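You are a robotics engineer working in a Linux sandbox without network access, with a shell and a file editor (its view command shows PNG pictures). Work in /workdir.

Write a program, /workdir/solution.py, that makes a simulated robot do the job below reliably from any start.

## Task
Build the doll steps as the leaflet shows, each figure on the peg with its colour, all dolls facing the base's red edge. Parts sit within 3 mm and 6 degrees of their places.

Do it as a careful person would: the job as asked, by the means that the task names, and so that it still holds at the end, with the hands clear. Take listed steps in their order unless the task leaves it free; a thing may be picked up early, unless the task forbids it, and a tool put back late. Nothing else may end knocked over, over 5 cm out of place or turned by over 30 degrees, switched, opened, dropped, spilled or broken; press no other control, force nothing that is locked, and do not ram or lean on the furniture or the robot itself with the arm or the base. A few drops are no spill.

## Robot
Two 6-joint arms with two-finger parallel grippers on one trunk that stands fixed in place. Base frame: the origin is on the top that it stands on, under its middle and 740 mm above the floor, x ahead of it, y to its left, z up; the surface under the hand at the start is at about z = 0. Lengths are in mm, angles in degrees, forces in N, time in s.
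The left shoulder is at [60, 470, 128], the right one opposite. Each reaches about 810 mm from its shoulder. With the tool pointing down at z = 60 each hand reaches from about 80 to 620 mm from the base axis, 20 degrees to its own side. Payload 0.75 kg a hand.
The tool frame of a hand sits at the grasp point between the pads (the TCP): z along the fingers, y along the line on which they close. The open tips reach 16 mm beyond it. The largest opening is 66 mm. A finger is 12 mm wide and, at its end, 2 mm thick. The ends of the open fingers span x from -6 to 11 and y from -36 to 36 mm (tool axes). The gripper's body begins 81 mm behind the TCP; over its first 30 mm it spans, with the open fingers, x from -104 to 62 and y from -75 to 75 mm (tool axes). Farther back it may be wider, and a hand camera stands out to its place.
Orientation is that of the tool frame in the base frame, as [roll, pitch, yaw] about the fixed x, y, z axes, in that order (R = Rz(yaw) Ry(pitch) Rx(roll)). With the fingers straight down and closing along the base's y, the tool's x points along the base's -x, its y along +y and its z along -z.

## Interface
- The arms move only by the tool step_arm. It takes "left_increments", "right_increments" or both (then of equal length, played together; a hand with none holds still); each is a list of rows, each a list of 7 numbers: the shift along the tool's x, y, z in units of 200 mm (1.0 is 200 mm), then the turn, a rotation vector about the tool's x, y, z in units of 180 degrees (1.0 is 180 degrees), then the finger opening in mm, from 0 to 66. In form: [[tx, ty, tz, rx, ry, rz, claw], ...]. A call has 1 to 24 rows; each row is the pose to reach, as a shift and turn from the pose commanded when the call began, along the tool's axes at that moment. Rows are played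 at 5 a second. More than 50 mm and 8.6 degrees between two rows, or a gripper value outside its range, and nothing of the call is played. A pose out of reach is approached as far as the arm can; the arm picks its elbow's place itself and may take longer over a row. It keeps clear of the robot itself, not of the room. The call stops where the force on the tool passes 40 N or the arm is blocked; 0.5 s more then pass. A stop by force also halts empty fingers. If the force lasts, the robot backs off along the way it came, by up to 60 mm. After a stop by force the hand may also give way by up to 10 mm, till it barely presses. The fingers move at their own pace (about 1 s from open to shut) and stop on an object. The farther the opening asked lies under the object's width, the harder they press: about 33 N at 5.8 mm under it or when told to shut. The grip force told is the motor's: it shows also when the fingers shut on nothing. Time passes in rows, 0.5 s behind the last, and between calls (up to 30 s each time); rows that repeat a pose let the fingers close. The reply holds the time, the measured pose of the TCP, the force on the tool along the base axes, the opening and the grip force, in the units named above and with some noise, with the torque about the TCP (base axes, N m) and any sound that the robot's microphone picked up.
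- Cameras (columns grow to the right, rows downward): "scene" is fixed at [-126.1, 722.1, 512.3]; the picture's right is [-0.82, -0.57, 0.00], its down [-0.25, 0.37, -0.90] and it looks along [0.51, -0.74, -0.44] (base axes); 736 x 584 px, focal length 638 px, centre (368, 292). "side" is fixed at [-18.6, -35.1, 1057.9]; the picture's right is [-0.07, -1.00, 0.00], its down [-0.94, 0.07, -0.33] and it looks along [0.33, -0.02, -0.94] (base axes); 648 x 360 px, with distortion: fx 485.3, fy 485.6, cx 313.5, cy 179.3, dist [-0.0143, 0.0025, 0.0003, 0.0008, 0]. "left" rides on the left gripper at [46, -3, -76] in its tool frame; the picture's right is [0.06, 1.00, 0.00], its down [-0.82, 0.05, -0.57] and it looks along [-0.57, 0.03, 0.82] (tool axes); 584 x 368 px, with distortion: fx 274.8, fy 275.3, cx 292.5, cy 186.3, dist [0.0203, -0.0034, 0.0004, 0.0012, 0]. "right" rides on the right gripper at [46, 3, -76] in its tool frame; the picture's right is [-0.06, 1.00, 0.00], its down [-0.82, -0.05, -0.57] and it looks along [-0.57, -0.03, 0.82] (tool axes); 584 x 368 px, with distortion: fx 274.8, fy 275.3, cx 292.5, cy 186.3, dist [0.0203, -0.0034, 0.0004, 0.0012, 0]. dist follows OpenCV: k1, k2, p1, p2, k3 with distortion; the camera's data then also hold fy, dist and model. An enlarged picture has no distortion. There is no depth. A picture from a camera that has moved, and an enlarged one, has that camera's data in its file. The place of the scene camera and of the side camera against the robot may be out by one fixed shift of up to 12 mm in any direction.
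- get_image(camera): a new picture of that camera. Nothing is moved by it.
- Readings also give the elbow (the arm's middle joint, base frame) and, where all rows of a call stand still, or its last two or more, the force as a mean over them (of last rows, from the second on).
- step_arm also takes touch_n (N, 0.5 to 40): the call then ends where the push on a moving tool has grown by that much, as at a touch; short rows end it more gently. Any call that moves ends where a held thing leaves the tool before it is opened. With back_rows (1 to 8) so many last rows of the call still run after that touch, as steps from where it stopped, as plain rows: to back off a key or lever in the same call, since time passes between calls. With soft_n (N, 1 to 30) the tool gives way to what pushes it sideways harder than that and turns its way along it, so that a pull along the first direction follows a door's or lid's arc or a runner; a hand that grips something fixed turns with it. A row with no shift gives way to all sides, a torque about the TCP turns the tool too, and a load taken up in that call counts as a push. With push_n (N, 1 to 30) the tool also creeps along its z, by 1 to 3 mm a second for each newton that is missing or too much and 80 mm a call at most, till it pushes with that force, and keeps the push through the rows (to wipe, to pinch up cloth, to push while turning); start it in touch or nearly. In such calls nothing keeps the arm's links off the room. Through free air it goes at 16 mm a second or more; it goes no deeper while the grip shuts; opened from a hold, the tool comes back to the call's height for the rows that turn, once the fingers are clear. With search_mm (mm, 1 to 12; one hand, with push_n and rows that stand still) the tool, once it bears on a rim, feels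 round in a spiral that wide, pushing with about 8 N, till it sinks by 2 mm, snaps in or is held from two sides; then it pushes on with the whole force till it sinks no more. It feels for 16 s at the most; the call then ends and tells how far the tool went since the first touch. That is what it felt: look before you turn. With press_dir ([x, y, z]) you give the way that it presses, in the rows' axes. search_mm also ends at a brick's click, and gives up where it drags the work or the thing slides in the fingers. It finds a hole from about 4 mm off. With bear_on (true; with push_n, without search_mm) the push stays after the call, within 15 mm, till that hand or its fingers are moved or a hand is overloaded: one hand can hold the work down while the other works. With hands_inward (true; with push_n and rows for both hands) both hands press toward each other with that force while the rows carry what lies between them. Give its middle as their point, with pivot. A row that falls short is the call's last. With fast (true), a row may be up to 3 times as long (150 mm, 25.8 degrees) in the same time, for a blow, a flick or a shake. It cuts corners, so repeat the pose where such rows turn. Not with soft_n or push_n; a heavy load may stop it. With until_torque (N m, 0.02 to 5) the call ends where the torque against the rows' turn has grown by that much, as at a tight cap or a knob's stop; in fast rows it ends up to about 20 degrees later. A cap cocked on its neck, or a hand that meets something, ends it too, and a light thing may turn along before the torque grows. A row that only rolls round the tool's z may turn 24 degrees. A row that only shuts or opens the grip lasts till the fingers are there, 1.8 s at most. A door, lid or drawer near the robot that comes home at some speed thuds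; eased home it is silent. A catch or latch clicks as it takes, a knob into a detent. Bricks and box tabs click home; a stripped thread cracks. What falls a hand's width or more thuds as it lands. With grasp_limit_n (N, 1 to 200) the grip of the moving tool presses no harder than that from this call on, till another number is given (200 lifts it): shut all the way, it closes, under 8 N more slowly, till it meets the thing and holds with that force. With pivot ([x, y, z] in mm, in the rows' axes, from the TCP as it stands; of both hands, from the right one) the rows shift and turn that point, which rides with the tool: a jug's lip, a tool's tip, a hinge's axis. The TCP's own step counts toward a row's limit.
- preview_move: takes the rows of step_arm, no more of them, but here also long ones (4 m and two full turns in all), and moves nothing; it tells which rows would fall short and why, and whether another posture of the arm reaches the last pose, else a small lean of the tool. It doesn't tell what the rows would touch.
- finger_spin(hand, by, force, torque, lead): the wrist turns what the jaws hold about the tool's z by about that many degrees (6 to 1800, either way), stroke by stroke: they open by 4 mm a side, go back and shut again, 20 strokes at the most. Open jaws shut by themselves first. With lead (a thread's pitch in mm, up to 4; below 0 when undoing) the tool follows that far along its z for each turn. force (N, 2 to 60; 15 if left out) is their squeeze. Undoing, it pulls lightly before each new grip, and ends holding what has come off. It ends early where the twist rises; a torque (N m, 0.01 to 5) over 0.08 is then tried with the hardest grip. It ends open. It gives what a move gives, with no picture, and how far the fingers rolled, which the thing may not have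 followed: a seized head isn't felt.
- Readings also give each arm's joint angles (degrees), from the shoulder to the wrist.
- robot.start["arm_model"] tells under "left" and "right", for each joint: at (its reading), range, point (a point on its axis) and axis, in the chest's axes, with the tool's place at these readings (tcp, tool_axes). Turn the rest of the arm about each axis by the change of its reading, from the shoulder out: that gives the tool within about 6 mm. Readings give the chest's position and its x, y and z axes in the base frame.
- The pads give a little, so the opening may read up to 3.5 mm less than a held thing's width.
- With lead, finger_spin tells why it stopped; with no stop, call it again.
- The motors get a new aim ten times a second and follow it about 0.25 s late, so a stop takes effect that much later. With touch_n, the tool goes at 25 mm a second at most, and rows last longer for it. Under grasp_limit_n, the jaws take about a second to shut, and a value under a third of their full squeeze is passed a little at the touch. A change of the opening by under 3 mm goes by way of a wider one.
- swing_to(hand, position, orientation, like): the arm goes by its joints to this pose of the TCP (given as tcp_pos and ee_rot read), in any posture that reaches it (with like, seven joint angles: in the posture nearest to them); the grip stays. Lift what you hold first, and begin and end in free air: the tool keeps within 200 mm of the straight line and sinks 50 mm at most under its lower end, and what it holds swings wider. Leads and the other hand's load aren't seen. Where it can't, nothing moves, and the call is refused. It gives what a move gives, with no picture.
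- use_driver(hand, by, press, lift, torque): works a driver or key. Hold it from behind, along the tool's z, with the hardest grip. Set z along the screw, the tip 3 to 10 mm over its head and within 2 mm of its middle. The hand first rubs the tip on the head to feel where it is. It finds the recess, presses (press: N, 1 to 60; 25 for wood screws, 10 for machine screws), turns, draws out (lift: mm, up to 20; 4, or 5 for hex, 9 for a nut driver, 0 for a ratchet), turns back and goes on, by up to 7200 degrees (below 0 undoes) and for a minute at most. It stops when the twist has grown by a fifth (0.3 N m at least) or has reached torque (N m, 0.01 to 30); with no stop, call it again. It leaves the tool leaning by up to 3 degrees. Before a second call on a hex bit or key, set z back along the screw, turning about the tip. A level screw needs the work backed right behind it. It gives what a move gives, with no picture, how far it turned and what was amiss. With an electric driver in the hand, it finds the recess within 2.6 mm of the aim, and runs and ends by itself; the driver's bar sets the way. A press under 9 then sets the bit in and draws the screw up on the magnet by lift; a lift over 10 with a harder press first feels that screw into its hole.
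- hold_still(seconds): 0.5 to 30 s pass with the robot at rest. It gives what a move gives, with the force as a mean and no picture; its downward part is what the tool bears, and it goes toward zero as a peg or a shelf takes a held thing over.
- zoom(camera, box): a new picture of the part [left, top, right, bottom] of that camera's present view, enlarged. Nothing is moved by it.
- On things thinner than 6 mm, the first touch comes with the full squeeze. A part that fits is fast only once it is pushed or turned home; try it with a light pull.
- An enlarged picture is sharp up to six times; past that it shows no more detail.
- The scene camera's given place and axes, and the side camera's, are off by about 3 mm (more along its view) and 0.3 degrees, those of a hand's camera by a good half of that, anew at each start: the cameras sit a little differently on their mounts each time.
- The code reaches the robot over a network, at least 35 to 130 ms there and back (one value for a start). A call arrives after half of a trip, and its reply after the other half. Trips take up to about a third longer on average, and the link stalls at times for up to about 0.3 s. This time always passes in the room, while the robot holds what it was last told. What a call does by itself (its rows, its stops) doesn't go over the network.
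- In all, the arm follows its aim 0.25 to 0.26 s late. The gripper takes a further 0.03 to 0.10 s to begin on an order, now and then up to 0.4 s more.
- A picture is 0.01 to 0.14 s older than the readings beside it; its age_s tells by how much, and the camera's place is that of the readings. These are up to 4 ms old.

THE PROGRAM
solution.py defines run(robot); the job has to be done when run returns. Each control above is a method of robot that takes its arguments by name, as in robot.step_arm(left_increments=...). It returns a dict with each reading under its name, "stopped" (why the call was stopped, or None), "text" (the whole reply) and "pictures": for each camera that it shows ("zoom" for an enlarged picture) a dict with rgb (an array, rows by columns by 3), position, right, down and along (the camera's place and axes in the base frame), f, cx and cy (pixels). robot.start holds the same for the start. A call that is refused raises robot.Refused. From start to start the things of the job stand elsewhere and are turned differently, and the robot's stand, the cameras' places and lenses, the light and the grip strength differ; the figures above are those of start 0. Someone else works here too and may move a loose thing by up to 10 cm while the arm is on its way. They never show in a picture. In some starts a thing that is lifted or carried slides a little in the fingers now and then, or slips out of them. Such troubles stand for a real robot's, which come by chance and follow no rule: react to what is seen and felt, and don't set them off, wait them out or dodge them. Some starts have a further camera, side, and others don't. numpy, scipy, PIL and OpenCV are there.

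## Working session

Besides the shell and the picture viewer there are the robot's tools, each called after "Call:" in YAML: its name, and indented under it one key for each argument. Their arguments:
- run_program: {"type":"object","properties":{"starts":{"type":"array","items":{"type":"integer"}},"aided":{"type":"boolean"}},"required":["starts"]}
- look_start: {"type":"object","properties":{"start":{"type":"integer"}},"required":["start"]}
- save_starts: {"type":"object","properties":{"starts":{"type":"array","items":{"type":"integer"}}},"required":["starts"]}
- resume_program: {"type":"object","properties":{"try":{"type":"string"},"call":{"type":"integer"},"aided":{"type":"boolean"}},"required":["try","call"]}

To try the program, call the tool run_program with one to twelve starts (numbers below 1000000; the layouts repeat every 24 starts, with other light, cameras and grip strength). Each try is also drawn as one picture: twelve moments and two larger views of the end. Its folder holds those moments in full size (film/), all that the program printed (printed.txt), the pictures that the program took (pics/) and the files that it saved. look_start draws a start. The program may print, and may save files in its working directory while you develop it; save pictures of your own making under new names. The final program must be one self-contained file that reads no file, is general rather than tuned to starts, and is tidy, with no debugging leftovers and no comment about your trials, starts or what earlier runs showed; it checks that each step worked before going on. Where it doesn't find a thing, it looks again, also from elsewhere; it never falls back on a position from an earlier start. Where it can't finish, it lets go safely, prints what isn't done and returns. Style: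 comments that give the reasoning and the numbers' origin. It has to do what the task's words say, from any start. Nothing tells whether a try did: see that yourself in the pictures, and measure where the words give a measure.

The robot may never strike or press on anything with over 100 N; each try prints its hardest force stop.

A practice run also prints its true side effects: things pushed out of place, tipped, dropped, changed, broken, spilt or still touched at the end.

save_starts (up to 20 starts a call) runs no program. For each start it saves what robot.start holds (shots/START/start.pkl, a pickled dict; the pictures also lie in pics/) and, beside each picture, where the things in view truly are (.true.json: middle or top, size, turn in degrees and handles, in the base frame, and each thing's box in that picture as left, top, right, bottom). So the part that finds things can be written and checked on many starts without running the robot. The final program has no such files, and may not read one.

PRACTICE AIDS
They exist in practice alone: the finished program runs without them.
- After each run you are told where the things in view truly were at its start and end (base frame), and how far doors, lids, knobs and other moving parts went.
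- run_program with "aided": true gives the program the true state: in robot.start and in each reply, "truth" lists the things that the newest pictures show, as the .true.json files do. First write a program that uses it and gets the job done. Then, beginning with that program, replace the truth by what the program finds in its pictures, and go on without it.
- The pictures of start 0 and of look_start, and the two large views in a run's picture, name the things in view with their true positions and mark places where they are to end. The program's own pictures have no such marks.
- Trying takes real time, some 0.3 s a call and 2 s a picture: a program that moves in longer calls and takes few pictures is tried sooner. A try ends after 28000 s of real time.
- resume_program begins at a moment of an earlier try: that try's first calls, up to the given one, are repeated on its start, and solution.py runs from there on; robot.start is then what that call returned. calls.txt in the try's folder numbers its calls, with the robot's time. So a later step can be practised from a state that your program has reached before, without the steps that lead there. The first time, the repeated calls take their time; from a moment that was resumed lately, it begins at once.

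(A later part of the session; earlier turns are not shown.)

```bash
cd /workdir; cat src/a_math.py src/b_shape.py src/g_bench.py
```

```text
from collections import namedtuple
from contextlib import suppress
from copy import copy
from functools import cache, cached_property
from itertools import product

import cv2
import numpy as np
from scipy.linalg import block_diag
from scipy.ndimage import (distance_transform_edt, gaussian_filter, gaussian_filter1d, map_coordinates,
                           minimum_filter)
from scipy.optimize import least_squares
from scipy.spatial.distance import cdist
from scipy.spatial.transform import Rotation

cv2.setNumThreads(1)
import sys; TRACE = lambda *a: sys.modules["dev"].trace(*a) if "dev" in sys.modules else None

# --------------------------------------------------------------------------------------
# Poses: 4 x 4 matrices, lengths in mm, angles in radians (DEG converts).
# --------------------------------------------------------------------------------------
DEG = np.pi / 180


def rot_x(a):
    c, s = np.cos(a), np.sin(a)
    return np.array([[1.0, 0, 0], [0, c, -s], [0, s, c]])


def rot_y(a):
    c, s = np.cos(a), np.sin(a)
    return np.array([[c, 0, s], [0, 1.0, 0], [-s, 0, c]])


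def rot_z(a):
    c, s = np.cos(a), np.sin(a)
    return np.array([[c, -s, 0], [s, c, 0], [0, 0, 1.0]])


def pose(R=None, p=(0, 0, 0)):
    T = np.eye(4)
    if R is not None:
        T[:3, :3] = R
    T[:3, 3] = p
    return T


def shift(x=0.0, y=0.0, z=0.0):
    return pose(None, (x, y, z))


def flat(x, y, z, yaw):
    """The pose of something that stands level."""
    return pose(rot_z(yaw), (x, y, z))


def inv(T):
    return pose(T[:3, :3].T, -T[:3, :3].T @ T[:3, 3])


def apply(T, points):
    return np.asarray(points, float) @ T[:3, :3].T + T[:3, 3]


def small(x):
    """Six numbers (shift, rotation vector) as a pose."""
    return pose(cv2.Rodrigues(np.array(x[3:6], float))[0], x[:3])


def six(T):
    """The inverse of small()."""
    return np.r_[T[:3, 3], Rotation.from_matrix(T[:3, :3]).as_rotvec()]


def between(A, B, share):
    """The pose at that share of the straight way from A to B."""
    return A @ small(six(inv(A) @ B) * share)


def gap(A, B):
    """How far two poses lie apart, as (mm, degrees)."""
    x = six(inv(A) @ B)
    return np.linalg.norm(x[:3]), np.linalg.norm(x[3:]) / DEG


def yaw_of(T):
    return np.arctan2(T[1, 0] - T[0, 1], T[0, 0] + T[1, 1])


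def wrap(a):
    return (a + np.pi) % (2 * np.pi) - np.pi


def unit(v):
    return v / (np.linalg.norm(v, axis=-1, keepdims=True) + 1e-12)


def spread(mm, degrees):
    """Six standard deviations, for shifts along and turns about x, y and z."""
    return np.r_[np.broadcast_to(mm, 3), np.broadcast_to(degrees, 3) * DEG].astype(float)
from a_math import *

# --------------------------------------------------------------------------------------
# Shapes: unions of boxes and upright cone sections. One model serves to predict the edges
# that a camera sees, to tell what hides what, and to keep the hands clear.
# --------------------------------------------------------------------------------------
(NOTHING, WOOD, PALE, FELT, RED, GREEN, YELLOW, ORANGE, WHITE, PINK, BLUE, PURPLE, BLACK, GREY,
 SKIN, BROWN, PEG, HEAD, HOLE, LEAF) = range(20)


class Shape:
    def __init__(self):
        self.boxes, self.cones = [], []

    def box(self, paint, xs, ys, zs, frame=np.eye(4)):
        ends = np.array([xs, ys, zs], float)
        self.boxes.append((paint, frame @ shift(*ends.mean(1)), abs(ends[:, 1] - ends[:, 0]) / 2))
        return self

    def lathe(self, x, y, profile):
        """A turned solid. Each (z, radius, paint) begins a section that ends at the next."""
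        for (z0, r0, paint), (z1, r1, _) in zip(profile, profile[1:]):
            if z1 > z0:
                self.cones.append((paint, x, y, z0, z1, r0, r1))
        return self

    def disc(self, paint, x, y, z0, z1, radius):
        return self.lathe(x, y, [(z0, radius, paint), (z1, radius, paint)])

    def done(self, vague=(0, 0)):
        """Tabulates the solids, and points 1 mm apart along all their edges.

        Between the vague heights, the real edges are not like the model's.
        """
        self.vague = vague
        self.paint = np.array([b[0] for b in self.boxes] + [c[0] for c in self.cones], int)
        self.R = np.array([b[1][:3, :3] for b in self.boxes]).reshape(-1, 3, 3)
        self.middle = np.array([b[1][:3, 3] for b in self.boxes]).reshape(-1, 3)
        self.half = np.array([b[2] for b in self.boxes]).reshape(-1, 3)
        self.cone = np.array([c[1:] for c in self.cones], float).reshape(-1, 6).T
        points, along = [], []
        for _, T, half in self.boxes:
            for axis in range(3):
                n = int(2 * half[axis] + 0.63)
                for a, b in ((1, 1), (1, -1), (-1, 1), (-1, -1)):
                    p = np.tile(np.roll([0, a, b], axis) * half, (n, 1))
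                    p[:, axis] = ((np.arange(n) + 0.5) / n * 2 - 1) * half[axis]
                    points.append(apply(T, p))
                    along.append(np.tile(T[:3, axis], (n, 1)))
        rims = {(x, y, z, r) for _, x, y, z0, z1, r0, r1 in self.cones for z, r in ((z0, r0), (z1, r1))}
        for x, y, z, r in sorted(rims):
            a = np.linspace(0, 2 * np.pi, int(6.3 * r + 0.63), endpoint=False)
            points.append(np.c_[x + r * np.cos(a), y + r * np.sin(a), np.full(len(a), z)])
            along.append(np.c_[-np.sin(a), np.cos(a), 0 * a])
        self.points, self.along = np.vstack(points), np.vstack(along)
        self.lo, self.hi = self.points.min(0), self.points.max(0)
        self.centre, self.radius = (self.lo + self.hi) / 2, np.linalg.norm(self.hi - self.lo) / 2
        return self

    @cached_property
    def skin(self):
        """Random points on the surface, with their paints and normals, as seen from all round."""
        rng, found = np.random.default_rng(0), []
        for eye in self.centre + 2000 * unit(rng.normal(size=(40, 3))):
            rays = unit(rng.uniform(self.lo, self.hi, (150, 3)) - eye)
            t, paint, normal = self.cast(eye, rays)
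            found.append(np.c_[eye + t[:, None] * rays, paint, normal][np.isfinite(t)])
        found = rng.permutation(np.vstack(found))
        return found[:, :3], found[:, 3].astype(int), found[:, 4:]

    @cached_property
    def balls(self):
        """The surface as small balls (x, y, z, radius), close enough that no doll fits between."""
        points = np.vstack([self.points, self.skin[0]])
        points = points[np.unique(np.floor(points / (11 if self.radius < 50 else 17)), axis=0, return_index=True)[1]]
        return np.c_[points, np.zeros(len(points))]

    def edges(self, eye):
        """Edge points and their directions, with the cones' outlines as seen from the eye."""
        x, y, z0, z1, r0, r1 = self.cone
        points, along = [self.points], [self.along]
        slope = (r1 - r0) / (z1 - z0)
        cosine = (r0 + slope * (eye[2] - z0)) / (np.hypot(eye[0] - x, eye[1] - y) + 1e-9)
        length = np.hypot(z1 - z0, r1 - r0)
        for i in np.flatnonzero((abs(cosine) < 1) & (length > 0.9)):
            n = int(length[i] + 0.63)
            t = (np.arange(n)[:, None] + 0.5) / n
            for sign in (1, -1):
                a = np.arctan2(eye[1] - y[i], eye[0] - x[i]) + sign * np.arccos(cosine[i])
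                p = np.array([x[i] + r0[i] * np.cos(a), y[i] + r0[i] * np.sin(a), z0[i]])
                q = np.array([x[i] + r1[i] * np.cos(a), y[i] + r1[i] * np.sin(a), z1[i]])
                points.append(p + t * (q - p))
                along.append(np.tile((q - p) / length[i], (n, 1)))
        return np.vstack(points), np.vstack(along)

    def cast(self, eye, rays):
        """Where rays from the eye first hit: distance (inf if not), paint, surface normal."""
        hits, rows = [], np.arange(len(rays))
        with np.errstate(divide="ignore", invalid="ignore"):
            if self.boxes:
                o = np.einsum("mji,mj->im", self.R, eye - self.middle)
                d = [rays @ self.R[:, :, k].T + 1e-12 for k in range(3)]
                enter = [(-np.sign(d[k]) * self.half[:, k] - o[k]) / d[k] for k in range(3)]
                leave = [enter[k] + 2 * self.half[:, k] / abs(d[k]) for k in range(3)]
                t = np.maximum(np.maximum(enter[0], enter[1]), enter[2])
                hits.append(np.where((t > 0) & (t <= np.minimum(np.minimum(leave[0], leave[1]), leave[2])),
                                     t, np.inf))
            if self.cones:
                x, y, z0, z1, r0, r1 = self.cone
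                slope = (r1 - r0) / (z1 - z0)
                ox, oy, radius = eye[0] - x, eye[1] - y, r0 + slope * (eye[2] - z0)
                dx, dy, dz = rays[:, :1], rays[:, 1:2], rays[:, 2:] + 1e-12
                a = dx * dx + dy * dy - (slope * dz) ** 2
                b = ox * dx + oy * dy - radius * slope * dz
                wall = (-b - np.sqrt(b * b - a * (ox * ox + oy * oy - radius * radius))) / a
                z = eye[2] + wall * dz
                wall = np.where((z >= z0) & (z <= z1) & (wall > 0), wall, np.inf)
                lid = (np.where(dz < 0, z1, z0) - eye[2]) / dz
                inside = (ox + lid * dx) ** 2 + (oy + lid * dy) ** 2 <= np.where(dz < 0, r1, r0) ** 2
                lid = np.where(inside & (lid > 0), lid, np.inf)
                hits.append(np.minimum(wall, lid))
        hits = np.hstack(hits)
        first = hits.argmin(1)
        t = hits[rows, first]
        normal = np.zeros((len(rays), 3))
        i = np.flatnonzero(np.isfinite(t) & (first < len(self.boxes)))
        if len(i):
            normal[i] = self.R[first[i], :, np.argmax([e[i, first[i]] for e in enter], 0)]
        i = np.flatnonzero(np.isfinite(t) & (first >= len(self.boxes)))
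        if len(i):
            c = first[i] - len(self.boxes)
            out = unit(eye[:2] + t[i, None] * rays[i, :2] - np.c_[x[c], y[c]])
            normal[i] = np.where((lid[i, c] < wall[i, c])[:, None], [0, 0, 1.0], unit(np.c_[out, -slope[c]]))
        normal *= -np.sign(np.sum(normal * rays, 1, keepdims=True))
        return t, np.where(np.isfinite(t), self.paint[first], NOTHING), normal

    def distance(self, points):
        """The distance of each point from the shape, below zero inside it."""
        parts = []
        if self.boxes:
            offset = np.einsum("mji,mj->im", self.R, self.middle)
            d = [abs(points @ self.R[:, :, k].T - offset[k]) - self.half[:, k] for k in range(3)]
            parts.append(np.sqrt(sum(np.maximum(e, 0) ** 2 for e in d))
                         + np.minimum(np.maximum(np.maximum(d[0], d[1]), d[2]), 0))
        if self.cones:
            x, y, z0, z1, r0, r1 = self.cone
            z = points[:, 2:]
            radius = r0 + (r1 - r0) * np.clip((z - z0) / (z1 - z0), 0, 1)
            dr = np.hypot(points[:, :1] - x, points[:, 1:2] - y) - radius
            dz = np.maximum(z0 - z, z - z1)
            parts.append(np.hypot(np.maximum(dr, 0), np.maximum(dz, 0)) + np.minimum(np.maximum(dr, dz), 0))
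        return np.hstack(parts).min(1)


class Body:
    """A shape that rides on its parent; local is its pose in the parent's frame."""

    def __init__(self, name, shape, local, parent=None):
        self.name, self.shape, self.local, self.parent = name, shape, local, parent

    @property
    def T(self):
        return self.local if self.parent is None else self.parent.T @ self.local

    def put(self, T, parent):
        self.local, self.parent = inv(parent.T) @ T, parent

    def rides_on(self, other):
        return self is other or (self.parent is not None and self.parent.rides_on(other))

    def doubt(self, frame, mm, degrees):
        """The square root of a pose covariance, from spreads along and about the frame's axes."""
        T = inv(self.T) @ frame
        R = T[:3, :3]
        return np.block([[R, np.cross(T[:3, 3], R.T).T], [np.zeros((3, 3)), R]]) * spread(mm, degrees)

    def level_doubt(self, mm, degrees, sink=0.0, lean=0.0):
        """doubt() for a thing that may have slid and turned on what it rests on."""
        return self.doubt(shift(*apply(self.T, self.shape.centre)), (mm, mm, sink), (lean, lean, degrees))


def cast(bodies, eye, rays):
    """Shape.cast over many bodies, with unit rays in the base frame."""
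    t, paint, normal = np.full(len(rays), np.inf), np.zeros(len(rays), int), np.zeros((len(rays), 3))
    for body in bodies:
        T = body.T
        R = T[:3, :3]
        o, d = R.T @ (eye - T[:3, 3]), rays @ R + 1e-12
        a, b = (body.shape.lo - 0.5 - o) / d, (body.shape.hi + 0.5 - o) / d
        enter, leave = np.minimum(a, b).max(1), np.maximum(a, b).min(1)
        i = np.flatnonzero((enter < leave) & (leave > 0) & (enter < t))
        if len(i):
            ti, pi, ni = body.shape.cast(o, d[i])
            nearer = ti < t[i]
            i = i[nearer]
            t[i], paint[i], normal[i] = ti[nearer], pi[nearer], ni[nearer] @ R.T
    return t, paint, normal
from f_find import *


class NoWay(Trouble):
    """A move could not be planned; nothing has moved."""


def down(p, heading=0.0, tilt=0.0):
    """A tool pose with the fingers tilted from straight down toward the heading (degrees).

    The camera is then on the near side, beneath the hand, and looks the same way.
    """
    return pose(rot_z(heading * DEG) @ rot_y(np.pi - tilt * DEG), p)


class Bench:
    """What stands where, and the moves that keep clear of it."""

    def __init__(self, robot):
        self.arms = self.left, self.right = Arm(robot, "left"), Arm(robot, "right")
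        self.room, self.tray = Body("room", room_shape(), np.eye(4)), Body("tray", tray_shape(), np.eye(4))
        self.eyes = Eyes(robot, self.arms, self.tray)
        # Things can be seen and hit; a fog is only a space in which something unseen may stand.
        self.things, self.fog = [], []
        self.rng = np.random.default_rng(0)

    def other(self, arm):
        return self.arms[arm is self.left]

    def balls(self, arm, q, width):
        balls = arm.balls(q, width)
        if arm.held:
            load = arm.held.shape.balls
            balls = np.vstack([balls, np.c_[apply(arm.tool(q) @ arm.held.local, load[:, :3]), load[:, 3]]])
        return balls

    def room_for(self, balls, ignore=()):
        """Each ball's distance from the nearest thing that stands about, up to 40 mm."""
        points, radius = balls[..., :3].reshape(-1, 3), balls[..., 3].ravel()
        least = np.full(len(points), 40.0)
        for body in [self.room, *self.things, *self.fog]:
            if body not in ignore:
                p = apply(inv(body.T), points)
                beyond = np.maximum(body.shape.lo - p, p - body.shape.hi).max(1)
                i = np.flatnonzero(beyond - radius < least)
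                if len(i):
                    least[i] = np.minimum(least[i], body.shape.distance(p[i]) - radius[i])
        return least.reshape(balls.shape[:-1])

    def apart(self, arm, balls):
        """Each ball's distance from the other arm, less 15 mm for both arms' errors and the robot's guard."""
        other = self.other(arm)
        theirs = other.balls(other.q, other.width)
        nearest = (cdist(balls[..., :3].reshape(-1, 3), theirs[:, :3]) - theirs[:, 3]).min(1)
        return nearest.reshape(balls.shape[:-1]) - balls[..., 3] - 15

    def clearance(self, arm, path, width):
        """For each set of readings, how far the arm and its load keep from everything else."""
        balls = np.array([self.balls(arm, q, width) for q in path])
        room = np.minimum(self.room_for(balls, [arm.held]), self.apart(arm, balls)).min(1)
        return np.minimum(room, [arm.leeway(q, width) for q in path])

    def reach(self, arm, poses, width, ignore=()):
        """The empty hand's least clearance over these poses; far below zero if one is out of reach.

        Only the fingertips are placed to a millimetre, so all else counts as 3 mm thicker.
        """
        path = []
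        for T in poses:
            path.append(arm.solve(T, spare=3))
            if path[-1] is None or np.max(abs(path[-1] - path[0])) > 60 * DEG:
                return -100.0
        balls = np.array([arm.balls(q, width) for q in path])
        room = np.min(self.room_for(balls, ignore) - 3 * (balls[..., 3] > 3))
        return min(room, *(arm.leeway(q, width) for q in path))

    def route(self, arm, goal, width):
        """Readings to pass on the way to the goal: straight, over the top, or by a random detour."""
        ends = np.array([arm.q, goal])
        at_ends = self.clearance(arm, ends, width)
        if at_ends[1] < 0:
            raise NoWay(f"no room for the {arm.name} arm")

        def steps(change):
            """A change of the joints, in steps that move the hand by 12 mm at the most."""
            return np.linalg.norm(change * [1, 1, 0.8, 0.4, 0.4, 0.25], axis=-1) / (1.2 * DEG)

        def clear(stops, margin):
            path = np.vstack([np.linspace(a, b, int(steps(b - a)) + 2)[1:] for a, b in zip(stops, stops[1:])])
            # Near an end that is itself tight, less room will do.
            need = np.minimum(margin, np.min(at_ends - 2 + margin / 12 * steps(path[:, None] - ends), 1))
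            return all(np.all(self.clearance(arm, path[k::6], width) >= need[k::6])
                       for k in (3, 0, 5, 1, 4, 2) if k < len(path))

        def above(q, height):
            for back in (0, 0.5, 1):
                T = arm.tool(q)
                inward = unit(arm.shoulder - T[:3, 3]) * [1, 1, 0] * back * height
                raised = arm.solve(shift(*inward) @ shift(0, 0, height) @ T)
                if raised is not None and np.max(abs(raised - q)) < 70 * DEG:
                    return raised
            return q

        def detour(margin):
            """Grows a tree of free moves from each end, mostly upward, till the two can be joined."""
            trees = [[ends[0]]], [[goal]]
            for k in range(160):
                aim = ends[0] + self.rng.uniform() * (goal - ends[0])
                aim = np.clip(aim + self.rng.normal([0, -20, 5, 0, 0, 0], [20, 20, 25, 30, 25, 50]) * DEG, LOWEST, HIGHEST)
                way = min(trees[k % 2], key=lambda w: steps(w[-1] - aim))
                way = [*way, way[-1] + (aim - way[-1]) * min(1, self.rng.uniform(5, 25) / steps(aim - way[-1]))]
                if clear(way[-2:], margin):
                    trees[k % 2].append(way)
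                    back = min(trees[1 - k % 2], key=lambda w: steps(w[-1] - way[-1]))
                    if clear([way[-1], back[-1]], margin):
                        return (way + back[::-1])[::-1 if k % 2 else 1]
            return None

        for margin in (22, 11):
            for heights in ((0, 0), (40, 40), (100, 30), (30, 100), (110, 110), (190, 60), (60, 190), (190, 190)):
                stops = [ends[0], *(above(q, h) for q, h in zip(ends, heights) if h), goal]
                if clear(stops, margin):
                    return stops[1:]
            stops = detour(margin)
            if stops:
                for k in range(len(stops) - 2, 0, -1):
                    if clear([stops[k - 1], stops[k + 1]], margin):
                        del stops[k]
                TRACE("detour", arm.name, margin, len(stops))
                return stops[1:]
        raise NoWay(f"no clear way for the {arm.name} arm")

    def park(self, arm, pushy=True):
        self.travel(arm, down((270, arm.shoulder[1] * 0.92, 270)), OPEN, pushy)

    def make_room(self, arm, T):
        """Sends the other arm away if it is near where this one is going to work."""
        q = arm.solve(T)
        if q is not None and not self.other(arm).held and self.apart(arm, self.balls(arm, q, OPEN)).min() < 15:
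            self.park(self.other(arm))

    def travel(self, arm, T, grip=None, pushy=True):
        """A free move to the tool pose T; if pushy, the other arm makes way when it has to."""
        arm.rest = np.eye(4)
        goal = arm.solve(T)
        if goal is None:
            raise NoWay(f"out of the {arm.name} arm's reach")
        width, other = arm.width if grip is None else max(arm.width, grip), self.other(arm)
        try:
            stops = self.route(arm, goal, width)
        except NoWay:
            if not pushy or other.held:
                raise
            self.park(other, False)
            stops = self.route(arm, goal, width)
        path = []
        for a, b in zip([arm.q, *stops], stops):
            fine = np.linspace(a, b, 13)
            poses = [arm.links(q)[2] for q in fine]
            rows = np.cumsum([0] + [max(np.divide(gap(A, B), (38, 7))) + 1e-9 for A, B in zip(poses, poses[1:])])
            # Short rows at both ends of a leg ease the hand off and in, and keep corners tight.
            n = int(rows[-1] + 2)
            share = np.cumsum(np.minimum(np.minimum(np.arange(n), np.arange(n)[::-1]) + 0.4, 1))
            path += [a + (b - a) * s for s in np.interp(share / share[-1] * rows[-1], rows, np.linspace(0, 1, 13))]
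        arm.follow([*path, goal], grip)

    def line(self, arm, *goals, step=12.0, grip=None, within=None):
        """Straight moves through these tool poses, step mm a row; in free air, to within so many mm."""
        poses = []
        for A, B in zip([arm.hand.T, *goals], goals):
            n = int(max(np.divide(gap(A, B), (step, step / 4)))) + 1
            poses += [between(A, B, (k + 1) / n) for k in range(n)]
        path = [arm.solve(T) for T in poses]
        if any(q is None for q in path) or np.max(abs(np.diff([arm.q, *path], axis=0))) > 25 * DEG:
            raise NoWay(f"out of the {arm.name} arm's reach")
        arm.follow([*path, path[-1]], grip)
        TRACE("line", arm.name, (arm.hand.T - goals[-1])[:3, 3], (arm.q - path[-1]) / DEG, arm.force)
        if within:
            self.settle(arm, goals[-1], np.zeros((1, 3)), within, within)

    def stiff(self, arm, goal, marks):
        """Readings that put the marks (tool frame) where the goal has them, with the wrist left still.

        The wrist sticks and slips by half a degree, 2 mm at the fingers, so fine moves are left to
        the three large joints. With two marks, the last joint sets the heading.
        """
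        q = arm.solve(goal)
        if q is None:
            raise NoWay(f"out of the {arm.name} arm's reach")
        joints, middle = [0, 1, 2, 5][:2 + len(marks)], marks.mean(0)
        q = np.where(abs(q - arm.q) < 0.6 * DEG, arm.q, q)

        def miss(q):
            T = arm.tool(q)
            return np.r_[apply(T, middle) - apply(goal, middle), yaw_of(T @ inv(goal))][:len(joints)]

        for _ in range(2):
            now = miss(q)
            J = np.array([miss(q + 1e-5 * np.eye(6)[j]) - now for j in joints]).T / 1e-5
            q[joints] -= np.linalg.solve(J, now)
        return q

    def settle(self, arm, goal, marks, across, up, hover=0.0):
        """Brings the marks to within across mm sideways and up mm in height of their places.

        With hover, the shoulder stays so many mm short, and turning it alone ends the way.
        """
        for attempt in range(10):
            q = self.stiff(arm, goal, marks)
            lever = np.linalg.norm((goal[:3, 3] - arm.shoulder)[:2])
            off = apply(arm.tool(np.r_[arm.q[0], q[1], arm.q[2:]]), marks) - apply(goal, marks)
            q[1] -= hover / lever
            high = (apply(arm.hand.T, marks) - apply(goal, marks))[:, 2].mean() - hover
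            TRACE("settle", attempt, off[:, :2].ravel(), round(high, 1))
            # A stubborn joint is not worth more than a few tries, so the demand eases.
            ease = max(1, attempt / 4)
            if np.linalg.norm(off[:, :2], axis=1).max() < across * ease and abs(high) < up * ease:
                break
            arm.nudge(q, np.r_[0.5 * across / lever, 0.6 * up / lever, min(across, up) / 500, 0.01, 0.01, across / 200])

    def face(self, arm, points, distances, tilts, prefer=None, ignore=()):
        """Moves the open hand to a near place from which its camera sees the most of these points.

        The fingers fill much of the picture, so the points are aimed at the band above the tips.
        prefer gives an extra cost for a heading (radians). Returns the heading chosen.
        """
        view = self.eyes.view(arm, {"rgb": np.zeros((372, 584, 3)), "f": 280.0, "cx": 293, "cy": 188}, OPEN, False)
        other = self.other(arm)
        theirs = other.balls(other.q, other.width)
        middle, options = points.mean(0), []
        for heading, tilt, distance in product(range(-180, 180, 15), tilts, distances):
            T = down(middle, heading, tilt) @ shift(*(distance * np.array([0.2, 0, -0.98]) - view.mount[:3, 3]))
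            q = arm.solve(T, spare=4)
            room = -1 if q is None else self.clearance(arm, [q], OPEN)[0]
            if room < 18:
                continue
            camera = T @ view.mount
            eye = camera[:3, 3]
            rays, far = unit(points - eye), np.linalg.norm(points - eye, axis=1)
            seen = view.usable(view.project(apply(inv(camera), points)))
            seen &= cast([b for b in self.things if b not in ignore], eye, rays)[0] > far - 8
            along = np.clip((theirs[:, :3] - eye) @ rays.T, 0, far)
            passing = np.linalg.norm(eye + along[..., None] * rays - theirs[:, None, :3], axis=2)
            seen &= np.all(passing > theirs[:, 3:] + 4, axis=0)
            cost = 8 * (1 - seen.mean()) + distance / 100 + 0.4 * np.max(abs(q - arm.q)) + max(30 - room, 0) / 20
            if seen.any():
                options.append((cost + (prefer(heading * DEG) if prefer else 0), T, heading, tilt, distance, seen.mean()))
        for _, T, heading, *why in sorted(options, key=lambda o: o[0])[:5]:
            TRACE("face", arm.name, heading, why)
            try:
                self.travel(arm, T, OPEN, False)
                return heading * DEG
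            except NoWay:
                pass
        raise NoWay(f"no place for the {arm.name} arm to look from")
```

```bash
cd /workdir; cat src/i_hands.py
```

```text
from g_bench import *

# A part goes depth mm down into its joint, once its marks are within across mm of their places.
# The other hand's camera sees that best when it looks along watch (degrees from the part's x).
Joint = namedtuple("Joint", "depth marks across watch")
JOINTS = {"side": Joint(BASE_TOP - GROOVE_FLOOR, np.array([(0, -81, 0), (0, 81, 0)]), 0.5, None),
          "tread": Joint(12, np.array([(-SIDE_X, PEG_Y, 0), (SIDE_X, PEG_Y, 0)]), 0.7, 90),
          "arch": Joint(7, np.array([(-SIDE_X, 0, -7), (SIDE_X, 0, -7)]), 0.7, 90),
          "doll": Joint(8, np.zeros((1, 3)), 0.6, 0), "pot": Joint(8, np.zeros((1, 3)), 0.6, 0)}
# The hand comes in from, and goes back by, so many mm along its fingers.
BACK = shift(0, 0, -55)


class Part(Body):
    """A piece of the kit. kind is base, side, tread, arch, doll or pot."""

    def __init__(self, name, kind, shape):
        super().__init__(name, shape, np.eye(4))
        self.kind, self.seated, self.figure = kind, False, kind in ("doll", "pot")
        self.yaw_doubt, self.taken_from = np.pi * (kind == "doll"), None
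        # The share of its edge points that a picture has to bear out; black hair hides some.
        self.share = 0.45 if self.figure else 0.6

    @property
    def upright(self):
        return self.T[2, 2] > np.cos(20 * DEG)

    @property
    def middle(self):
        return apply(self.T, self.shape.centre)

    def corners(self, margin=0.0):
        return apply(self.T, list(product(*zip(self.shape.lo - margin, self.shape.hi + margin))))

    def spin(self, angle):
        self.local = self.local @ flat(0, 0, 0, angle)


class Hands(Bench):
    """Looking at, taking and setting down single parts."""

    def usual_doubt(self, part):
        if part.parent in (a.hand for a in self.arms):
            if part.kind == "base":
                return part.doubt(shift(*part.parent.T[:3, 3]), (2, 2, 1), (0.5, 0.5, 4))
            return part.doubt(part.parent.T, (1.5, 0.7, 1.5), (1.5, 2, 1))
        if part.seated and not part.figure:
            # The joints have half a millimetre of play, in which the upright parts can lean.
            return part.doubt(part.T, (0.3, 0.3, 0.2), (0.6 * (part.kind == "arch"), 0.6 * (part.kind == "side"), 0.1))
        if not part.upright:
            return part.level_doubt(2.5, 4, 1.5, 3)
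        return part.level_doubt(2.5, 0) if part.figure else part.level_doubt(1.5, 0.7)

    def measure(self, views, doubts=None):
        """Fits the large parts in view, and those that have a doubt given (None for the usual one)."""
        parts = [b for b in self.things if isinstance(b, Part) and not b.figure]
        free = {b: self.usual_doubt(b) for b in parts if any(in_sight(v, b) for v in views)}
        free.update({b: self.usual_doubt(b) if d is None else d for b, d in (doubts or {}).items()})
        result = self.eyes.locate(views, free, [self.tray, *free], self.things)
        TRACE("fit", views, result)
        return result

    def confirm(self, views, part, doubt=None):
        """Measures the part, which has to be about where it is thought to be."""
        held = any(part is a.held for a in self.arms)
        result = self.measure(views, {part: doubt})
        if not result.shows(part, part.share):
            # It may have slid in the fingers, mostly round the line on which they close, or been nudged.
            wide = part.doubt(part.parent.T, (5, 1, 5), (4, 12, 3)) if held else 3 * self.usual_doubt(part)
            self.measure(views, {part: wide})
            result = self.measure(views, {part: None})
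        # A held part may show only edge-on; while the fingers have not shut, it is still between them.
        if not held and not result.shows(part, part.share):
            raise Trouble(f"the {part.name} is not where it was")
        return result

    def read_face(self, arm, doll):
        """Measures a doll and its heading in an enlarged picture."""
        view = self.eyes.snap(arm, doll.corners(6))
        self.confirm([view], doll)
        if doll.kind == "doll":
            turn, doubt = facing(doll, view, [b for b in self.things if b is not doll])
            # A look at the back of the head does not replace a good one at the face that agrees with it.
            if doubt <= doll.yaw_doubt or abs(turn) > 2 * doubt + doll.yaw_doubt:
                doll.spin(turn)
                doll.yaw_doubt = doubt

    def pick(self, arm, part, grasp):
        """Grips the part, with a look from above it and another from between the fingers."""
        cameras = [a for a in self.arms if a is arm or a.held is part]
        arm.sync()
        self.make_room(arm, part.T @ grasp.T)
        self.travel(arm, part.T @ grasp.T @ BACK, grasp.opening)
        self.confirm([self.eyes.snap(a) for a in cameras], part)
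        self.line(arm, part.T @ grasp.T @ shift(0, 0, -22), step=10, within=2.0)
        self.line(arm, part.T @ grasp.T, step=8)
        # Someone may have moved the part while the hand came down.
        self.confirm([self.eyes.snap(a) for a in cameras], part)
        self.settle(arm, part.T @ grasp.T, np.zeros((1, 3)), 1.2, 1.5)
        TRACE("at grasp", six(inv(part.T @ grasp.T) @ arm.hand.T) / spread(1, 1))
        arm.play([arm.aim], 0)
        arm.play([arm.aim])
        TRACE("width", arm.width)
        if not -4.5 < arm.width - grasp.width < 4.5:
            raise Trouble(f"the fingers missed the {part.name}")
        # Shutting centres the part between the pads.
        aside = apply(inv(arm.hand.T) @ part.T, grasp.T[:3, 3])[1]
        part.put(shift(*-aside * arm.hand.T[:3, 1]) @ part.T, arm.hand)
        arm.held, arm.held_width, part.seated = part, arm.width, False

    def lift(self, arm):
        part = arm.held
        self.line(arm, shift(0, 0, 14) @ arm.hand.T, shift(0, 0, 35) @ arm.hand.T, step=6)
        self.confirm([self.eyes.snap(arm)], part, part.doubt(arm.hand.T, (2, 1, 2), (3, 3, 1)))
        if part.kind == "doll":
            part.yaw_doubt += 2 * DEG
            self.read_face(arm, part)

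    def release(self, arm, parent):
        """Opens by 6 mm a side, which keeps the fingers off the neighbours, and backs off."""
        part, arm.held = arm.held, None
        part.put(part.T, parent)
        arm.play([arm.aim], arm.held_width + 12)
        self.line(arm, arm.hand.T @ shift(0, 0, -20), arm.hand.T @ BACK, step=10)

    def set_down(self, arm, T):
        """Stands or lays the held part on open ground at the pose T."""
        part = arm.held
        self.make_room(arm, T @ inv(part.local))
        self.travel(arm, shift(0, 0, 30) @ T @ inv(part.local))
        self.confirm([self.eyes.snap(arm)], part)
        self.line(arm, shift(0, 0, 7) @ T @ inv(part.local), step=8, within=2.0)
        # The soft joints take up the last millimetre, so the part is down before it is let go.
        self.line(arm, shift(0, 0, -1) @ T @ inv(part.local), step=2.5)
        self.release(arm, self.tray)
        part.put(shift(*(part.T - T)[:2, 3]) @ T, self.tray)
        self.confirm([self.eyes.snap(arm)], part)

    def insert(self, arm, seat):
        """Lowers the held part into its joint, with both cameras on it. seat() is where it belongs."""
        part, watcher = arm.held, self.other(arm)
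        depth, marks, across, watch = JOINTS[part.kind]

        def hand(height):
            return shift(0, 0, height) @ seat() @ inv(part.local)

        def height():
            return (apply(part.T, marks) - apply(seat(), marks))[:, 2].max()

        def sight():
            points = np.vstack([apply(seat(), marks), apply(part.T, marks)])
            points = np.vstack([points + np.array(d) for d in product((-22, 22), (-22, 22), (-5, 25))])
            result = self.confirm([self.eyes.snap(arm), self.eyes.snap(watcher, points)], part)
            TRACE("err", part.name, six(inv(seat()) @ part.T) / spread(1, 1))
            if not result.shows(part, 0.35):
                raise Trouble(f"the {part.name} does not show as it should")
            if result.found < 0.45:
                raise Trouble(f"the place for the {part.name} has changed")

        # A tread comes down a little in front of its place, clear of the next step's riser.
        self.make_room(arm, hand(0))
        self.travel(arm, shift(*seat()[:3, 1] * (-8 if part.kind == "tread" else 0)) @ hand(depth + 25))
        rims = np.vstack([apply(seat(), marks) + [0, 0, depth + z] for z in (0, 10)])
        try:
            self.face(watcher, rims, (170, 210, 260, 320), (20, 35, 50, 62), ignore=[part],
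                      prefer=None if watch is None else lambda h: abs(wrap(h - yaw_of(seat()) - watch * DEG)))
        except NoWay:
            print(f"The {part.name} goes in with one camera on it.")
        sight()
        for _ in range(4):
            if self.reach(arm, [hand(depth)], arm.width, [part]) < -2:
                raise NoWay(f"the {part.name} sits too crooked in the fingers")
            self.line(arm, hand(depth + 14), hand(depth + 8), step=6)
            for _ in range(3):
                sight()
                before = arm.q
                self.settle(arm, hand(depth), apply(part.local, marks), across, 1.5, hover=6.5)
                if arm.q is before:
                    break
            # The shoulder alone takes the part past the rim; from there the joint guides it.
            lever = np.linalg.norm((arm.hand.T[:3, 3] - arm.shoulder)[:2])
            drop = (height() - depth + 3) / lever
            arm.follow([arm.q + np.eye(6)[1] * drop * share for share in (0.25, 0.5, 0.7, 0.85, 1)])
            TRACE("entered", six(inv(seat()) @ part.T) / spread(1, 1), arm.force)
            self.line(arm, hand(-1), step=2.5)
            sight()
            if height() < 0.5 * depth:
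                return
            TRACE("BLOCKED")
            self.line(arm, shift(0, 0, 12) @ arm.hand.T, step=5)
        raise Trouble(f"the {part.name} does not go in")
```

```bash
cd /workdir; cat src/l_job.py
```

```text
from k_plan import *


class Job(Planner):
    """The leaflet's steps, each checked, and what to do when one fails."""

    def __init__(self, robot):
        super().__init__(robot)
        self.robot, self.pending = robot, set()
        # For each part in the leaflet's order: what carries it, and its place on that.
        self.places = {side: (self.base, shift(x, 0, GROOVE_FLOOR)) for side, x in zip(self.sides, (-SIDE_X, SIDE_X))}
        for tread, y, top in zip(self.treads, STEP_YS, STEP_TOPS):
            self.places[tread] = (self.base, shift(0, y, top))
        self.places[self.arch] = (self.treads[-1], shift(0, ARCH_Y, TREAD_TOP))
        for tread in self.treads[::-1]:
            for paint, x in reversed(TREADS[tread.name][1].items()):
                self.places[self.figures[paint]] = (tread, shift(x, PEG_Y, TREAD_TOP))

    def seat(self, part):
        carrier, place = self.places[part]
        # A tread goes by the pegs of the two sides, which have some play in their grooves.
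        return (between(*(s.T for s in self.sides), 0.5) if part.kind == "tread" else carrier.T) @ place

    def check(self, part):
        """Notes and tells whether the part, as last measured, is home: to 3 mm and 3.5 degrees."""
        off = inv(self.seat(part)) @ part.T
        marks = JOINTS[part.kind].marks
        turned = part.kind != "pot" and abs(yaw_of(off)) + max(part.yaw_doubt - 2 * DEG, 0) > 3.5 * DEG
        TRACE("check", part.name, six(off) / spread(1, 1), part.yaw_doubt / DEG)
        part.seated = np.linalg.norm(apply(off, marks) - marks, axis=1).max() < 3 and off[2, 2] > 0.997 and not turned
        if part.seated:
            part.put(part.T, self.places[part][0])
        return part.seated

    def mount(self, arm, seat, carrier):
        """Puts the held part into a joint, lets go, and measures where it has come to rest."""
        part = arm.held
        self.insert(arm, seat)
        self.release(arm, carrier)
        part.put(seat() @ flat(0, 0, 0, yaw_of(inv(seat()) @ part.T) * part.figure), carrier)
        self.confirm([self.eyes.snap(a) for a in self.arms], part, part.doubt(part.T, 2, 0 if part.figure else 2))
        if part.kind == "doll":
            part.yaw_doubt += 2 * DEG
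            self.read_face(arm, part)

    def put_aside(self, arm):
        """Takes the held part to its rack or a stopover, as the hand really holds it, or else back."""
        part = arm.held
        rack = None if part.figure else self.tray.T @ shift(*RACKS[part.name])
        for T in [*(sum(self.stopovers(part), []) if part.figure else [rack]), part.taken_from]:
            if T is part.taken_from or self.fits(arm, part, T @ arm.grasp.T, arm.grasp.opening) > 0.3:
                try:
                    TRACE("aside", part.name, T[:3, 3], yaw_of(T) / DEG, T[2, 2])
                    # The sides' and the arch's racks are as tight as their joints.
                    if T is rack and part.kind != "tread":
                        return self.mount(arm, lambda: self.tray.T @ shift(*RACKS[part.name]), self.tray)
                    return self.set_down(arm, T)
                except NoWay:
                    if arm.held is None:
                        raise
        raise NoWay(f"there is no place to put the {part.name} down")

    def hand_over(self, giver):
        """Passes a large part to the other hand in mid-air, which is how a fallen one is righted."""
        part, taker = giver.held, self.other(giver)
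        for grasp in self.takeovers(giver, self.seat(part)):
            T = self.meeting(giver, grasp)
            TRACE("meeting", part.name, giver.name, six(grasp.T) / spread(1, 1), None if T is None else six(T) / spread(1, 1))
            if T is not None:
                with suppress(NoWay):
                    self.make_room(giver, T)
                    self.travel(giver, T)
                    self.pick(taker, part, grasp)
                    self.release(giver, taker.hand)
                if taker.held:
                    return taker
        raise NoWay(f"the {part.name} can't be handed over")

    def take(self, part, seat):
        """Picks the part up by the best plan that the arm can travel to; tells which arm has it."""
        near = [f for f in self.figures.values() if f is not part and f in self.things and not f.seated
                and part.shape.distance(apply(inv(part.T), [f.middle]))[0] < 85]
        # If figures hem the part in, they are moved first; if they are stuck too, they may be brushed.
        for ignore in ((), near):
            for tries, (arm, grasp) in zip(range(4), self.plans(part, seat, ignore)):
                part.spin(grasp.spin)
                TRACE("take", part.name, arm.name, six(grasp.T) / spread(1, 1), grasp.cost)
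                try:
                    part.taken_from = part.T
                    self.pick(arm, part, grasp)
                    self.lift(arm)
                    return arm
                except NoWay as why:
                    TRACE("noway", why)
                    if arm.held:
                        return arm
                    part.spin(-grasp.spin)
            for figure in sorted(near, key=lambda f: np.linalg.norm(f.middle - part.middle)):
                if not ignore and figure not in self.pending and self.options(part, [figure]):
                    self.persist(figure, self.move_aside)
                    return None
        raise NoWay(f"no hand reaches the {part.name}")

    def examine(self, part):
        """Before a figure is taken, its pose has to be known well enough to choose the grasp."""
        if part.figure and not part.upright:
            self.seek(part)
        if part.figure and (part.yaw_doubt > 12 * DEG or not part.upright):
            self.inspect(part)

    def move_aside(self, figure):
        self.examine(figure)
        arm = self.take(figure, None)
        if arm:
            self.put_aside(arm)
        return arm is not None

    def clear(self, figure):
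        """Tells whether the figure is out of the way; if not, it is carried toward the right arm."""
        if not self.in_the_way(figure.middle[None])[0]:
            return True
        self.move_aside(figure)
        return False

    def clear_figures(self):
        """The nearest first, as they may bar the way to the others; then those that could not be had."""
        figures = sorted(self.figures.values(), key=lambda f: np.linalg.norm(f.middle - self.right.shoulder))
        for figure in [f for f in figures if not self.persist(f, self.clear)]:
            if figure in self.things and self.options(figure):
                self.persist(figure, self.clear)

    def set_base(self, base):
        """One stroke of sliding the base over the felt, if it is not at its site yet."""
        def level():
            return flat(*base.T[:2, 3], TRAY_TOP, yaw_of(base.T))

        self.inspect(base)
        TRACE("base", base.T[:3, 3], yaw_of(base.T) / DEG)
        base.seated = np.all(np.less(gap(base.T, self.site()), (10, 6)))
        if base.seated:
            return True
        arm, grasp, path = self.base_stroke()
        TRACE("stroke", arm.name, len(path), len(self.base_path()), six(grasp.T) / spread(1, 1))
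        self.pick(arm, base, grasp)
        for k in range(1, len(path), 4):
            self.line(arm, *(T @ inv(base.local) for T in path[k:k + 4]), step=20)
            self.confirm([self.eyes.snap(arm)], base)
        # The wrist and the pads give under the felt's drag, so the hand aims past the end by what is missing.
        goal = path[-1] @ inv(base.local)
        for _ in range(2):
            goal = path[-1] @ inv(level()) @ goal
            TRACE("short", gap(level(), path[-1]))
            if np.all(np.less(gap(level(), path[-1]), (5, 2.5))) or self.reach(arm, [goal], 15, [base]) < 0:
                break
            self.line(arm, goal, step=10)
            self.confirm([self.eyes.snap(arm)], base)
        self.release(arm, self.tray)
        base.put(level(), self.tray)
        return False

    def assemble(self, part):
        """One carry of a part toward its place, if it is not there yet."""
        self.examine(part)
        if self.check(part):
            return True
        arm = self.take(part, self.seat(part))
        if arm is None:
            return False
        if part.kind == "pot":
            part.spin(np.arctan2(*-inv(part.local)[:2, 1][::-1]))
        for _ in range(3):
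            if not part.figure and not self.can_seat(arm, part, arm.grasp, self.seat(part)):
                arm = self.hand_over(arm)
        if part.yaw_doubt < 4 * DEG and self.can_seat(arm, part, arm.grasp, self.seat(part)):
            self.mount(arm, lambda: self.seat(part), self.places[part][0])
            return self.check(part)
        self.put_aside(arm)
        return False

    def let_go(self, arm):
        """Frees a hand after a mishap. What it still holds is put aside, or else lowered where it is."""
        part = arm.held
        if part and abs(arm.width - arm.held_width) < 5 and part is not self.base:
            with suppress(NoWay):
                self.line(arm, shift(0, 0, 20) @ arm.hand.T, step=6)
            try:
                return self.put_aside(arm)
            except Trouble as trouble:
                print(f"While putting it aside: {trouble}.")
        if arm.held:
            self.things.remove(part)
            R = rot_z(yaw_of(part.T)) if part.upright else part.T[:3, :3]
            rest = pose(R, self.ground().rest(part.shape, R[None], part.middle[None, :2])[0])
            self.things.append(part)
            if abs(arm.width - arm.held_width) < 5 and rest[2, 3] < part.T[2, 3]:
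                with suppress(Trouble):
                    self.line(arm, rest @ arm.grasp.T, step=5)
            part.put(rest, self.tray)
            arm.held = None
        arm.play([arm.aim], max(arm.grip, arm.width + 12))
        if self.room_for(arm.balls(arm.q, arm.width)).min() < 25:
            with suppress(NoWay):
                self.line(arm, arm.hand.T @ shift(0, 0, -20), arm.hand.T @ BACK, step=10)

    def recover(self, part):
        """Looks for a part after a mishap, first where it should be."""
        if part in self.things:
            with suppress(Trouble):
                return self.inspect(part)
        self.seek(part)
        self.inspect(part)

    def persist(self, part, step):
        """Repeats step(part) till it reports success, with a fresh look after each mishap."""
        self.pending.add(part)
        astray, mishaps, blocked, done = part not in self.things, 0, 0, False
        for _ in range(14):
            try:
                if astray:
                    self.recover(part)
                astray, done = False, step(part)
            except Trouble as trouble:
                print(f"Trying again, as {trouble}.")
                TRACE("TROUBLE", part.name, trouble)
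                reply = self.robot.hold_still(seconds=1)
                for arm in sorted(self.arms, key=lambda a: a.held is not None):
                    arm.take(reply)
                    with suppress(Trouble):
                        self.let_go(arm)
                # What was twice out of reach or out of sight will be so a third time.
                blocked += isinstance(trouble, NoWay) or part not in self.things
                astray, mishaps = True, mishaps + 1
            if done or mishaps == 6 or blocked == 2:
                break
        self.pending.remove(part)
        return done

    def review(self, part):
        self.inspect(part)
        return self.check(part) or self.assemble(part)

    def build(self):
        for arm in self.arms:
            arm.sync()
        self.take_stock()
        self.clear_figures()
        if not self.persist(self.base, self.set_base):
            return
        for part in self.places:
            # With the sides out of their rack, the figures that stood behind them can be reached.
            if part is self.treads[0]:
                self.clear_figures()
            # Figures stand each for itself; all else carries what follows.
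            if not self.persist(part, self.assemble) and part.kind in ("side", "tread"):
                return
        # A later move may have brushed a figure, so each is looked at once more.
        for figure in self.figures.values():
            self.persist(figure, self.review)


def run(robot):
    job = Job(robot)
    TRACE("job", job)
    try:
        job.build()
    except Trouble as trouble:
        print(f"Giving up, as {trouble}.")
    for arm in job.arms:
        with suppress(Trouble):
            if arm.held:
                job.let_go(arm)
            job.park(arm)
    missing = [part.name for part in job.places if not part.seated]
    print("Not in place: " + ", ".join(missing) + "." if missing else "The doll steps are built.")
```

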